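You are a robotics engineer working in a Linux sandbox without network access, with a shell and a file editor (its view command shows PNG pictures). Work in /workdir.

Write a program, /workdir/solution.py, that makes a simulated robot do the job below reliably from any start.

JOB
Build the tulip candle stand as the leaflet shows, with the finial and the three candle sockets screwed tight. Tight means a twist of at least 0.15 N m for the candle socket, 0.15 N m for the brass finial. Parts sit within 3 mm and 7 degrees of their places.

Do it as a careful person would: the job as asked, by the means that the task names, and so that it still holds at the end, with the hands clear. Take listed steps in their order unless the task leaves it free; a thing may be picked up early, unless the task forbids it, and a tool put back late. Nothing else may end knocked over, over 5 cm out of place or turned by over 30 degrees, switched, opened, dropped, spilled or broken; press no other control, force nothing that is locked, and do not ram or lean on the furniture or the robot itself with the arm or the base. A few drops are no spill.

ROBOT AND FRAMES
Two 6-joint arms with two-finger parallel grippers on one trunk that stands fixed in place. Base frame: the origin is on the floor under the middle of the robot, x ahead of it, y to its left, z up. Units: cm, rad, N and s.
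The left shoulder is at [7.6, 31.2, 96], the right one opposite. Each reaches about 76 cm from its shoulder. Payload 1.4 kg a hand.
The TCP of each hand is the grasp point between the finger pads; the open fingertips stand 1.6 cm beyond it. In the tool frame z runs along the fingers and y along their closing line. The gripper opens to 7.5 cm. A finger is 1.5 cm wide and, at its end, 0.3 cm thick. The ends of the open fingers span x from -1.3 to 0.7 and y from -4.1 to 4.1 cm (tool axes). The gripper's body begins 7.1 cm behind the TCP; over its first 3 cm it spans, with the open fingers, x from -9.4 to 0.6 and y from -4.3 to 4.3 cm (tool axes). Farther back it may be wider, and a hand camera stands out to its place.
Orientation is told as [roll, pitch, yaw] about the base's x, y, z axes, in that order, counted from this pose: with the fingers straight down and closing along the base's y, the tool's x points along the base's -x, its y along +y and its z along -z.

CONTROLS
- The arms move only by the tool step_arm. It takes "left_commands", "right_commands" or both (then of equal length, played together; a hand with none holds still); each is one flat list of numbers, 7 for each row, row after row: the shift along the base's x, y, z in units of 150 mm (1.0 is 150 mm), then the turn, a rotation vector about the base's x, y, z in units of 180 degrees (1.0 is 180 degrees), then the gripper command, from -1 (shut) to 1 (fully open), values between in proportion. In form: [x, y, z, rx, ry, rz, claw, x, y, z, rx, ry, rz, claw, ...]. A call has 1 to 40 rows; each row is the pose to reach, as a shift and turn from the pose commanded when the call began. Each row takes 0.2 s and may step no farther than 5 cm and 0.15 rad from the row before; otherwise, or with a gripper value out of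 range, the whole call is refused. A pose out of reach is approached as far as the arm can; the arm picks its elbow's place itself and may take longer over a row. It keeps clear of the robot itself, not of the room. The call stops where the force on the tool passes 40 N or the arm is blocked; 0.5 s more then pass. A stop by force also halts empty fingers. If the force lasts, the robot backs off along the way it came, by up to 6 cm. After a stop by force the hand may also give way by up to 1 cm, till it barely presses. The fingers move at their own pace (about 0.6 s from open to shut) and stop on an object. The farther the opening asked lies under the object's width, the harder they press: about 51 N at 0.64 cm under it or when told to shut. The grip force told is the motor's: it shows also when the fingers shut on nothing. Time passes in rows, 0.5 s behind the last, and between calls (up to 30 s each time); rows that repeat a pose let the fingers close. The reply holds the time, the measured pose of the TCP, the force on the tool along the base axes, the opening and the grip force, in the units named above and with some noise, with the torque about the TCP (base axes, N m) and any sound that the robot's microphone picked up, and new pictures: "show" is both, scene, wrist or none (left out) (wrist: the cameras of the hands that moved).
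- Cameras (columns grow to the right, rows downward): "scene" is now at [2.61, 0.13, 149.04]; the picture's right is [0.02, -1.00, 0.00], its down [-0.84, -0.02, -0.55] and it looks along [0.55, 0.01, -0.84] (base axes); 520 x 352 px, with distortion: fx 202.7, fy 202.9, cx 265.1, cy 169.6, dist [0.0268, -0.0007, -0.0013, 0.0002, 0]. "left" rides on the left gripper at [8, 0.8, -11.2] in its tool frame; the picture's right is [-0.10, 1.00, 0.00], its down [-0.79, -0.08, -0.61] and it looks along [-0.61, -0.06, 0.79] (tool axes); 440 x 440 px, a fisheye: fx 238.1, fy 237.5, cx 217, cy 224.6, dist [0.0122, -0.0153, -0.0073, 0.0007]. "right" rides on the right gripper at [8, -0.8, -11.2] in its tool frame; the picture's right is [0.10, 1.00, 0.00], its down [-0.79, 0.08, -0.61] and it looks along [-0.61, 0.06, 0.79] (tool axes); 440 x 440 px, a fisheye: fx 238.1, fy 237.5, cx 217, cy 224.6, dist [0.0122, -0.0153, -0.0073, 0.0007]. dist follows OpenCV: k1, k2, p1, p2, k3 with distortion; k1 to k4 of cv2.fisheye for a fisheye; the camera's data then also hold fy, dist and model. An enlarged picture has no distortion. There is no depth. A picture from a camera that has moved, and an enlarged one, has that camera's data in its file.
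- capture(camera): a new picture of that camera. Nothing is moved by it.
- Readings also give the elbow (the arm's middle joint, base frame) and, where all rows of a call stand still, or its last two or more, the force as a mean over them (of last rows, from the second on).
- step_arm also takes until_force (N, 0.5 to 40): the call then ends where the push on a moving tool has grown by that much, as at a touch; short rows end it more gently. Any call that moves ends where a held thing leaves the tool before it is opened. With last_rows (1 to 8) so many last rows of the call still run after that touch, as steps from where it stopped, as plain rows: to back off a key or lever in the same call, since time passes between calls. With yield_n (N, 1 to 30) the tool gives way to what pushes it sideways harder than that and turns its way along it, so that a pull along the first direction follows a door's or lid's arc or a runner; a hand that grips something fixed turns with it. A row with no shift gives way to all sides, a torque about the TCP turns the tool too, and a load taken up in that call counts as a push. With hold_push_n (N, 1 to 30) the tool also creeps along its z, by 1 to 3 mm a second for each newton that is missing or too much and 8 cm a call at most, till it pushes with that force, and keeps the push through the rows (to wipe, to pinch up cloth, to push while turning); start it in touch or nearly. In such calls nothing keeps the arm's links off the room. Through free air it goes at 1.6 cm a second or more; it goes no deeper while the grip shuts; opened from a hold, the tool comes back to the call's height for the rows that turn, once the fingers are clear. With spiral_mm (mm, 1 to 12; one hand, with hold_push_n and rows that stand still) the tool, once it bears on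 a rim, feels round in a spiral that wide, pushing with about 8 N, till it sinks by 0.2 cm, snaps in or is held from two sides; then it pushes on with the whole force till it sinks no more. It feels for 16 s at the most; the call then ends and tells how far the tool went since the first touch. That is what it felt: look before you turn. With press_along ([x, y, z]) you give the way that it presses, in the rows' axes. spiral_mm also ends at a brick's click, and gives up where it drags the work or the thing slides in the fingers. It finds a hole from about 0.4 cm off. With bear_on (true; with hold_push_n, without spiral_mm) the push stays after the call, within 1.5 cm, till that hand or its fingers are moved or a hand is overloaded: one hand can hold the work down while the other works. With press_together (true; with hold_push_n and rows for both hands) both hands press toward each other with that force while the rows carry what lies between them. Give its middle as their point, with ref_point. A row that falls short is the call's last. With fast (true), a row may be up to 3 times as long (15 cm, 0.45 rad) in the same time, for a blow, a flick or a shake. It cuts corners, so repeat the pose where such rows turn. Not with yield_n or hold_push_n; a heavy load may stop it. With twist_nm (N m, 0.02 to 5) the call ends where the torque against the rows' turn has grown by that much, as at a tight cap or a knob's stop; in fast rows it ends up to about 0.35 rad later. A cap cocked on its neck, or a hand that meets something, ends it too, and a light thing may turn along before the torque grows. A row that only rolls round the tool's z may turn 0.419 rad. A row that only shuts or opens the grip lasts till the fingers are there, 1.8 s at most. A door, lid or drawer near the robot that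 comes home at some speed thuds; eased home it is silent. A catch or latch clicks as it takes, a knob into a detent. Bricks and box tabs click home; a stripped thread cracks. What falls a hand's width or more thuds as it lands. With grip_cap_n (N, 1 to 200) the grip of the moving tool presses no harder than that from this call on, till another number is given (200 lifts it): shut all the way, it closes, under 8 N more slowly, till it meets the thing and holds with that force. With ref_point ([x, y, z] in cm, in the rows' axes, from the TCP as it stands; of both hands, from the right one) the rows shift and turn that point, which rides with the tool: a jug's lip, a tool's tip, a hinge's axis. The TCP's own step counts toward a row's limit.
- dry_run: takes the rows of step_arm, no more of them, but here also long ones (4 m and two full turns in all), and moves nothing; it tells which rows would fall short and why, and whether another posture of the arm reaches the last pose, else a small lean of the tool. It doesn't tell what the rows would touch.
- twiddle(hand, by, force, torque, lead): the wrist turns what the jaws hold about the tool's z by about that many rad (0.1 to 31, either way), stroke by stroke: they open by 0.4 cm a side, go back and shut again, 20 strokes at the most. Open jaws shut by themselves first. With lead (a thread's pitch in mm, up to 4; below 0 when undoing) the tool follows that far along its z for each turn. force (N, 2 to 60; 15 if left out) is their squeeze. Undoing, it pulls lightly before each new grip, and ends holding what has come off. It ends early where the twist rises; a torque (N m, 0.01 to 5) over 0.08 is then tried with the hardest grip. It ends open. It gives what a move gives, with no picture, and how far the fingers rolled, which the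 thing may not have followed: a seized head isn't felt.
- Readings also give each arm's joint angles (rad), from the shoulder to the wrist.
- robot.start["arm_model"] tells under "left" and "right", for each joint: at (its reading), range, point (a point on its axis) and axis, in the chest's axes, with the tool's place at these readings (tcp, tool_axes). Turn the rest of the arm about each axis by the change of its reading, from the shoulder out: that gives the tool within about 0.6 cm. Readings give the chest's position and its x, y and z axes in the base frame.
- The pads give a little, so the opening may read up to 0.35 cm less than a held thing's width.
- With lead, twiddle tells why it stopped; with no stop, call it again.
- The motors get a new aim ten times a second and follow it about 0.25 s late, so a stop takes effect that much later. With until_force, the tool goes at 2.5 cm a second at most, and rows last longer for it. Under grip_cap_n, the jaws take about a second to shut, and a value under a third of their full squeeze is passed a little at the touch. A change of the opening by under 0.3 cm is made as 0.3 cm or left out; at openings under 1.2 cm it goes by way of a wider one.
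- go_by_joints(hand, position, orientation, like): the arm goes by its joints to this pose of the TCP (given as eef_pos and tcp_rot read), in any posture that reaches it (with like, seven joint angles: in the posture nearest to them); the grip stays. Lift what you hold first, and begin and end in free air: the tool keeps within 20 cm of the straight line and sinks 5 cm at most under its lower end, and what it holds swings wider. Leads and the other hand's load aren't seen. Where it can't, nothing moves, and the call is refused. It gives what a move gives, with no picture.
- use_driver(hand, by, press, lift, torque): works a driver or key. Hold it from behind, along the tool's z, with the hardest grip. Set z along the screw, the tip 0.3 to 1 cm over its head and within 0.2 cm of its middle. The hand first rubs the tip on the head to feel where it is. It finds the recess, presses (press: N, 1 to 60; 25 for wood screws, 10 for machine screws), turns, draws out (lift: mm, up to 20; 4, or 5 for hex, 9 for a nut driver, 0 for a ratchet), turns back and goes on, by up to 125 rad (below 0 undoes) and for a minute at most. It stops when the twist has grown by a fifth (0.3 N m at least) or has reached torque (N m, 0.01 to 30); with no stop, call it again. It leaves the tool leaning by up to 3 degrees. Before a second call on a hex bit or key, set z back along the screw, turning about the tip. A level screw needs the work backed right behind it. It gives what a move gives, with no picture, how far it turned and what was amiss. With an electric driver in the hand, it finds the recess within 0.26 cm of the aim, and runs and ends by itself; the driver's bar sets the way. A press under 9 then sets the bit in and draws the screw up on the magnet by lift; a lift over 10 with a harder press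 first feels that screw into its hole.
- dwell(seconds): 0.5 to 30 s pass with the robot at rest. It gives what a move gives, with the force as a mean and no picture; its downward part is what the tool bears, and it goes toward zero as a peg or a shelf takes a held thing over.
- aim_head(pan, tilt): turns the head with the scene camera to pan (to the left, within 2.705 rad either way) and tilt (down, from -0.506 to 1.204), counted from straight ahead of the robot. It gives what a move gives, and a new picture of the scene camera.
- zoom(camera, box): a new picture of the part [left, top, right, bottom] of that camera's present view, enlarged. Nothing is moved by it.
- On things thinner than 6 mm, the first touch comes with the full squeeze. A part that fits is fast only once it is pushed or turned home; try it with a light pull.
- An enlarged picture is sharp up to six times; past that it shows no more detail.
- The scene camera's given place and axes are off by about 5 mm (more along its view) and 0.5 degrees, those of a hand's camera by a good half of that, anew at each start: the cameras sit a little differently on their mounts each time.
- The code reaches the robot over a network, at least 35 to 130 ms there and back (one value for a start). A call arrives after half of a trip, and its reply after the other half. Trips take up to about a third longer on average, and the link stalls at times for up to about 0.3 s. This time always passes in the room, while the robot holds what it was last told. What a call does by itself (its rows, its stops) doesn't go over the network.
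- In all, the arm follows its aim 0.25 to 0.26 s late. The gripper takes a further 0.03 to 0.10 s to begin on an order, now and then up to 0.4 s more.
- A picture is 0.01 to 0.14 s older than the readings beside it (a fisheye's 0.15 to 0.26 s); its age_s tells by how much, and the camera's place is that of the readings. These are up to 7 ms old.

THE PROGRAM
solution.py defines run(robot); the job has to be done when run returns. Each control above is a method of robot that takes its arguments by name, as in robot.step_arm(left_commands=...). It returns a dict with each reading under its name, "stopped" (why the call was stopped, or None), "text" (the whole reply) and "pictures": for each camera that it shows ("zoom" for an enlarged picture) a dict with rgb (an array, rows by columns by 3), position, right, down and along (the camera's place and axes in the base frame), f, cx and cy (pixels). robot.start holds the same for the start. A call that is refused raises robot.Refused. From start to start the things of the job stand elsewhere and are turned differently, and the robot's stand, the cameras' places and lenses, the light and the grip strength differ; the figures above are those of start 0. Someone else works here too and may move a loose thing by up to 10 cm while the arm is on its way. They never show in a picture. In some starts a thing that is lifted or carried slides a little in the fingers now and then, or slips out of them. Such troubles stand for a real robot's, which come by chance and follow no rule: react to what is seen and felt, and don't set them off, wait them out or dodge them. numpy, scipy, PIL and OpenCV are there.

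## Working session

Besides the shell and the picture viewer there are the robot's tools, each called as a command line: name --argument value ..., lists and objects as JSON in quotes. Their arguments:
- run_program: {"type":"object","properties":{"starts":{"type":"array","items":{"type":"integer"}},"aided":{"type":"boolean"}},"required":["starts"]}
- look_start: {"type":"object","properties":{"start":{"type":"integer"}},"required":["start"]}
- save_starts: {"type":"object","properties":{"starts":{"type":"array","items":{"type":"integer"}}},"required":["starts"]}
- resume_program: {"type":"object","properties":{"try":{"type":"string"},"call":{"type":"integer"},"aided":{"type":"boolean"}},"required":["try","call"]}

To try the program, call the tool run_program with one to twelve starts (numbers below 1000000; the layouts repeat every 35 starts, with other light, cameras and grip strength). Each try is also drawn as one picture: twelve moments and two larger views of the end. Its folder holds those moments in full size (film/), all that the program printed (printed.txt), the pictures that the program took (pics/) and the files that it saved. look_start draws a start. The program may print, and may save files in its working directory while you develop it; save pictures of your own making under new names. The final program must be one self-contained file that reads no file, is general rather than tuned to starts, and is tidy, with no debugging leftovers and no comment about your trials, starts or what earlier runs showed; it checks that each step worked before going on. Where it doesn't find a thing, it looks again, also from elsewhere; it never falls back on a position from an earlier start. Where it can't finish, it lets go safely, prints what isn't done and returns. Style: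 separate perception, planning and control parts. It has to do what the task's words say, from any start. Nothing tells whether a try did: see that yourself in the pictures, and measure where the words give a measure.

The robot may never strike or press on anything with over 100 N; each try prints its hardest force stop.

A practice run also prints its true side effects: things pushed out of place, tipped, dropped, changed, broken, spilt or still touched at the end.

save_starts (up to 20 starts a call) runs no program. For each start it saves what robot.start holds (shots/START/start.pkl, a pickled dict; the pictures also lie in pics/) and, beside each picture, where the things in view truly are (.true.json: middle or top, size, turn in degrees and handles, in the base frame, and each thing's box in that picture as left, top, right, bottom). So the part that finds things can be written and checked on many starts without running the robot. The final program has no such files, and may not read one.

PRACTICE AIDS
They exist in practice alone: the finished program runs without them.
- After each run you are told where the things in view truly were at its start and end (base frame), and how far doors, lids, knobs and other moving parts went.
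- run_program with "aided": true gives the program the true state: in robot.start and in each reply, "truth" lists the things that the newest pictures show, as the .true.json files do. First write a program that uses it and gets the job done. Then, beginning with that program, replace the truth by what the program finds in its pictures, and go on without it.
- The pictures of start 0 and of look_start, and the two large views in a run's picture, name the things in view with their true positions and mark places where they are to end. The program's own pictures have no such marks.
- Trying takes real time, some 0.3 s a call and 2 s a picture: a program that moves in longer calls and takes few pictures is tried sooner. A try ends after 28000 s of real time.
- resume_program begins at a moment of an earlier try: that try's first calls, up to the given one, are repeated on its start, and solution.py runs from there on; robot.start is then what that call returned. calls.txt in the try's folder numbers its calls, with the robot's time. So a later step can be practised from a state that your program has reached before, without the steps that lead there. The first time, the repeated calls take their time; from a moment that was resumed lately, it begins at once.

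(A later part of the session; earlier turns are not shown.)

View /workdir/v036.png

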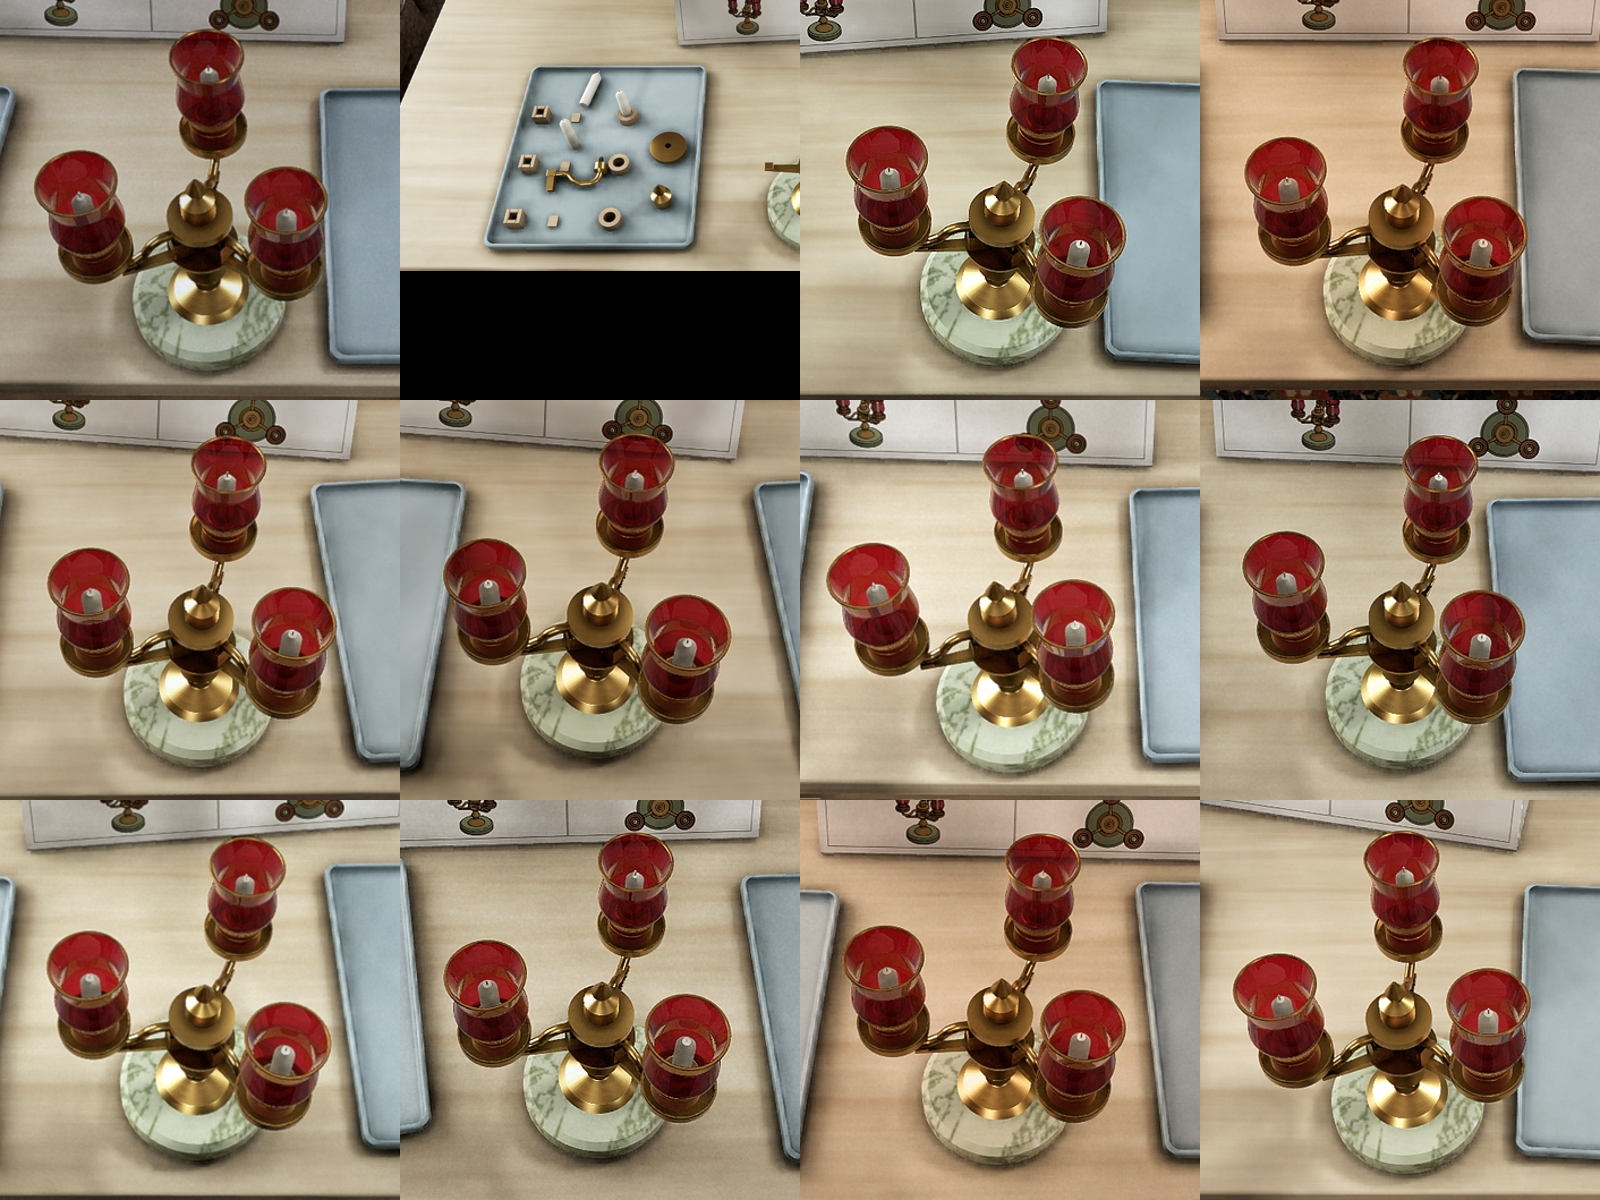

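View /workdir/runs/036_start247/film.png

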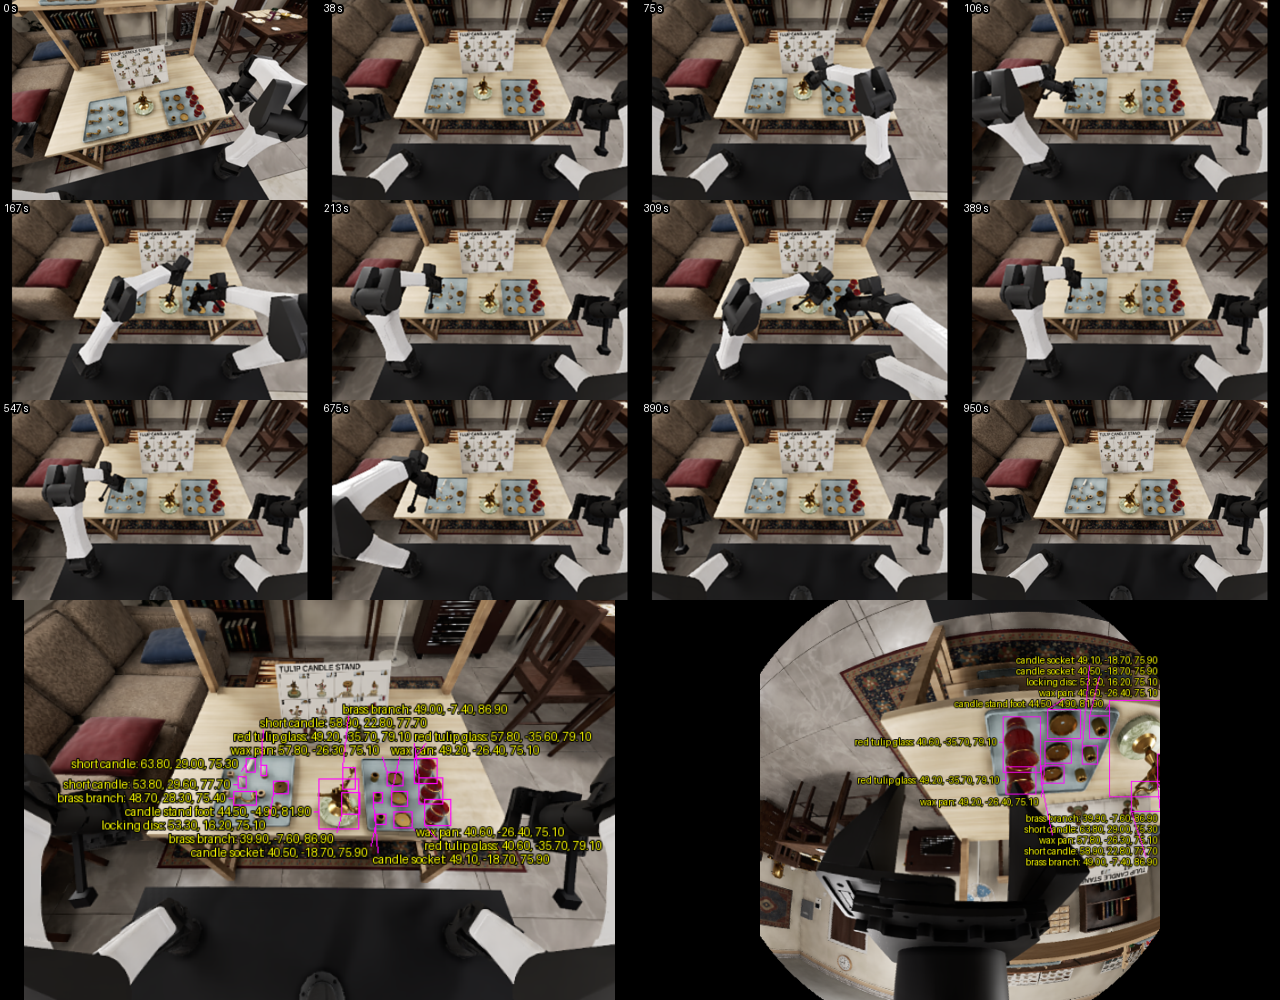

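```bash
cd /workdir && python3 - <<'EOF'
import numpy as np
D={
251:((43.1,6.8,-96),[(51.4,6.1),(39.6,14.4),(38.2,.1)],[(51.3,6.0),(38.2,0),(39.5,14.4)],[(51.4,6.1),(38.3,0),(39.6,14.4)],[(43.0,6.8),(43.0,6.8)]),
249:((39.5,-3.6,-114),[(38.6,4.8),(47.0,-6.9),(32.7,-8.4)],[(47.1,-6.9),(32.6,-8.4),(38.5,4.8)],[(38.6,4.8),(32.7,-8.3),(47.1,-6.9)],[(39.5,-3.5),(39.4,-3.5)]),
250:((38.2,-1.6,-111),[(36.6,6.8),(46.0,-4.4),(31.6,-6.8)],[(45.9,-4.5),(31.6,-6.8),(36.6,6.7)],[(36.6,6.7),(31.6,-6.7),(46.0,-4.4)],[(38.1,-1.5),(38.1,-1.5)]),
254:((39.3,-2.4,-104),[(47.4,-4.4),(36.9,5.7),(33.3,-8.3)],[(47.4,-4.4),(33.4,-8.3),(36.9,5.6)],[(47.3,-4.5),(33.4,-8.3),(36.9,5.6)],[(39.3,-2.3),(39.2,-2.4)]),
256:((35.9,-2.4,-109),[(34.1,5.8),(43.8,-5.0),(29.4,-7.9)],[(43.8,-5.0),(29.5,-8.0),(34.0,5.7)],[(43.8,-5.0),(29.5,-7.8),(34.1,5.9)],[(35.7,-2.4)]),
258:((42.9,8.1,-103),[(51.0,6.3),(40.2,16.2),(37.2,2.0)],[(51.0,6.3),(37.2,1.9),(40.3,16.1)],[(50.9,6.3),(37.1,2.1),(40.2,16.2)],[(42.8,8.1),(42.8,8.1)]),
260:((41.5,.1,-111),[(40.0,8.5),(49.3,-2.7),(34.9,-5.2)],[(49.2,-2.7),(34.9,-5.2),(40.0,8.4)],[(40.0,8.4),(35.0,-5.2),(49.3,-2.7)],[(41.4,.2),(41.4,.2)]),
262:((35.0,-3.5,-113),[(33.9,4.9),(42.7,-6.6),(28.3,-8.5)],[(42.7,-6.7),(28.3,-8.5),(33.9,4.9)],[(34.1,4.9),(28.3,-8.5),(42.7,-6.6)],[(34.8,-3.4),(34.9,-3.5)]),
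268:((35.9,-1.3,-108),[(29.5,-7.0),(34.0,6.9),(43.8,-3.9)],[(43.7,-3.9),(29.6,-6.9),(34.1,6.8)],[(34.0,6.8),(29.6,-6.8),(43.8,-3.9)],[(35.7,-1.3),(35.8,-1.3)]),
272:((40.7,-1.5,-112),[(39.4,6.9),(48.4,-4.6),(33.9,-6.7)],[(48.4,-4.6),(34.0,-6.7),(39.4,6.8)],[(48.4,-4.5),(34.0,-6.6),(39.5,6.9)],[(40.5,-1.4),(40.6,-1.4)]),
274:((43.7,6.1,-94),[(51.9,5.6),(40.1,13.7),(38.9,-.7)],[(52.0,5.6),(39.0,-.8),(40.1,13.7)],[(52.0,5.7),(38.9,-.8),(40.2,13.8)],[(43.7,6.1),(43.6,6.1)])}
def frame(yaw):
    a=np.radians(yaw+90); return np.array([[np.cos(a),np.sin(a)],[-np.sin(a),np.cos(a)]])
fin=np.array([frame(f[2])@(np.array(m[1])-f[:2]) for f,_,_,_,m in D.values() if len(m)==2])*10
print('finial (screwed on the axis) against the reported middle, foot axes, mm: mean',fin.mean(0).round(2),'sd',fin.std(0).round(2))
print('from the model: brackets reach 6.98, base 6.8 -> box middle lies %.1f mm off the axis'%((6.98-6.8)/2*10))
for k,((x,y,yaw),pans,can,gl,mid) in D.items():
    c=np.array([x,y])+frame(yaw).T@(-0.09,0); a=np.radians(yaw+90+120*np.arange(3)); cups=c+8.4*np.c_[np.cos(a),np.sin(a)]
    off=lambda P:max(np.linalg.norm(cups-p,axis=1).min() for p in P)*10
    print(k,'pan %.1f candle %.1f glass %.1f disc/finial %.1f'%(off(pans),off(can),off(gl),10*max(np.linalg.norm(p-c) for p in mid)))
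EOF
grep -n -i "trial\|start [0-9]\|debug\|todo\|earlier run" solution.py; cmp solution.py old/solution_036.py
```

```text
finial (screwed on the axis) against the reported middle, foot axes, mm: mean [-1.1   0.09] sd [0.16 0.39]
from the model: brackets reach 6.98, base 6.8 -> box middle lies 0.9 mm off the axis
251 pan 1.7 candle 1.3 glass 2.3 disc/finial 0.1
249 pan 1.3 candle 1.0 glass 2.2 disc/finial 1.0
250 pan 2.1 candle 2.0 glass 2.0 disc/finial 0.7
254 pan 1.4 candle 1.2 glass 1.2 disc/finial 1.2
256 pan 1.3 candle 2.7 glass 1.1 disc/finial 1.2
258 pan 1.6 candle 1.4 glass 1.6 disc/finial 0.2
260 pan 1.8 candle 1.9 glass 1.8 disc/finial 0.7
262 pan 1.6 candle 0.9 glass 2.1 disc/finial 1.3
268 pan 1.3 candle 1.5 glass 1.6 disc/finial 1.2
272 pan 1.2 candle 0.7 glass 1.1 disc/finial 1.3
274 pan 1.8 candle 1.8 glass 3.1 disc/finial 0.9
1355:        before, trials = self.estimate.save(), []
1361:            trials.append((support - 0.05 * propped, match, part.nominal, self.estimate.save()))
1362:        support, match, part.nominal, state = max(trials, key=lambda trial: trial[0])
1373:        before, nominal, trials = self.estimate.save(), self.foot.nominal, []
1378:            trials.append((self.fit([picture], self.stand).support(self.stand), self.foot.nominal, self.estimate.save()))
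1379:            if trials[-1][0] > 0.52:
1381:        support, self.foot.nominal, state = max(trials, key=lambda trial: trial[0])
```

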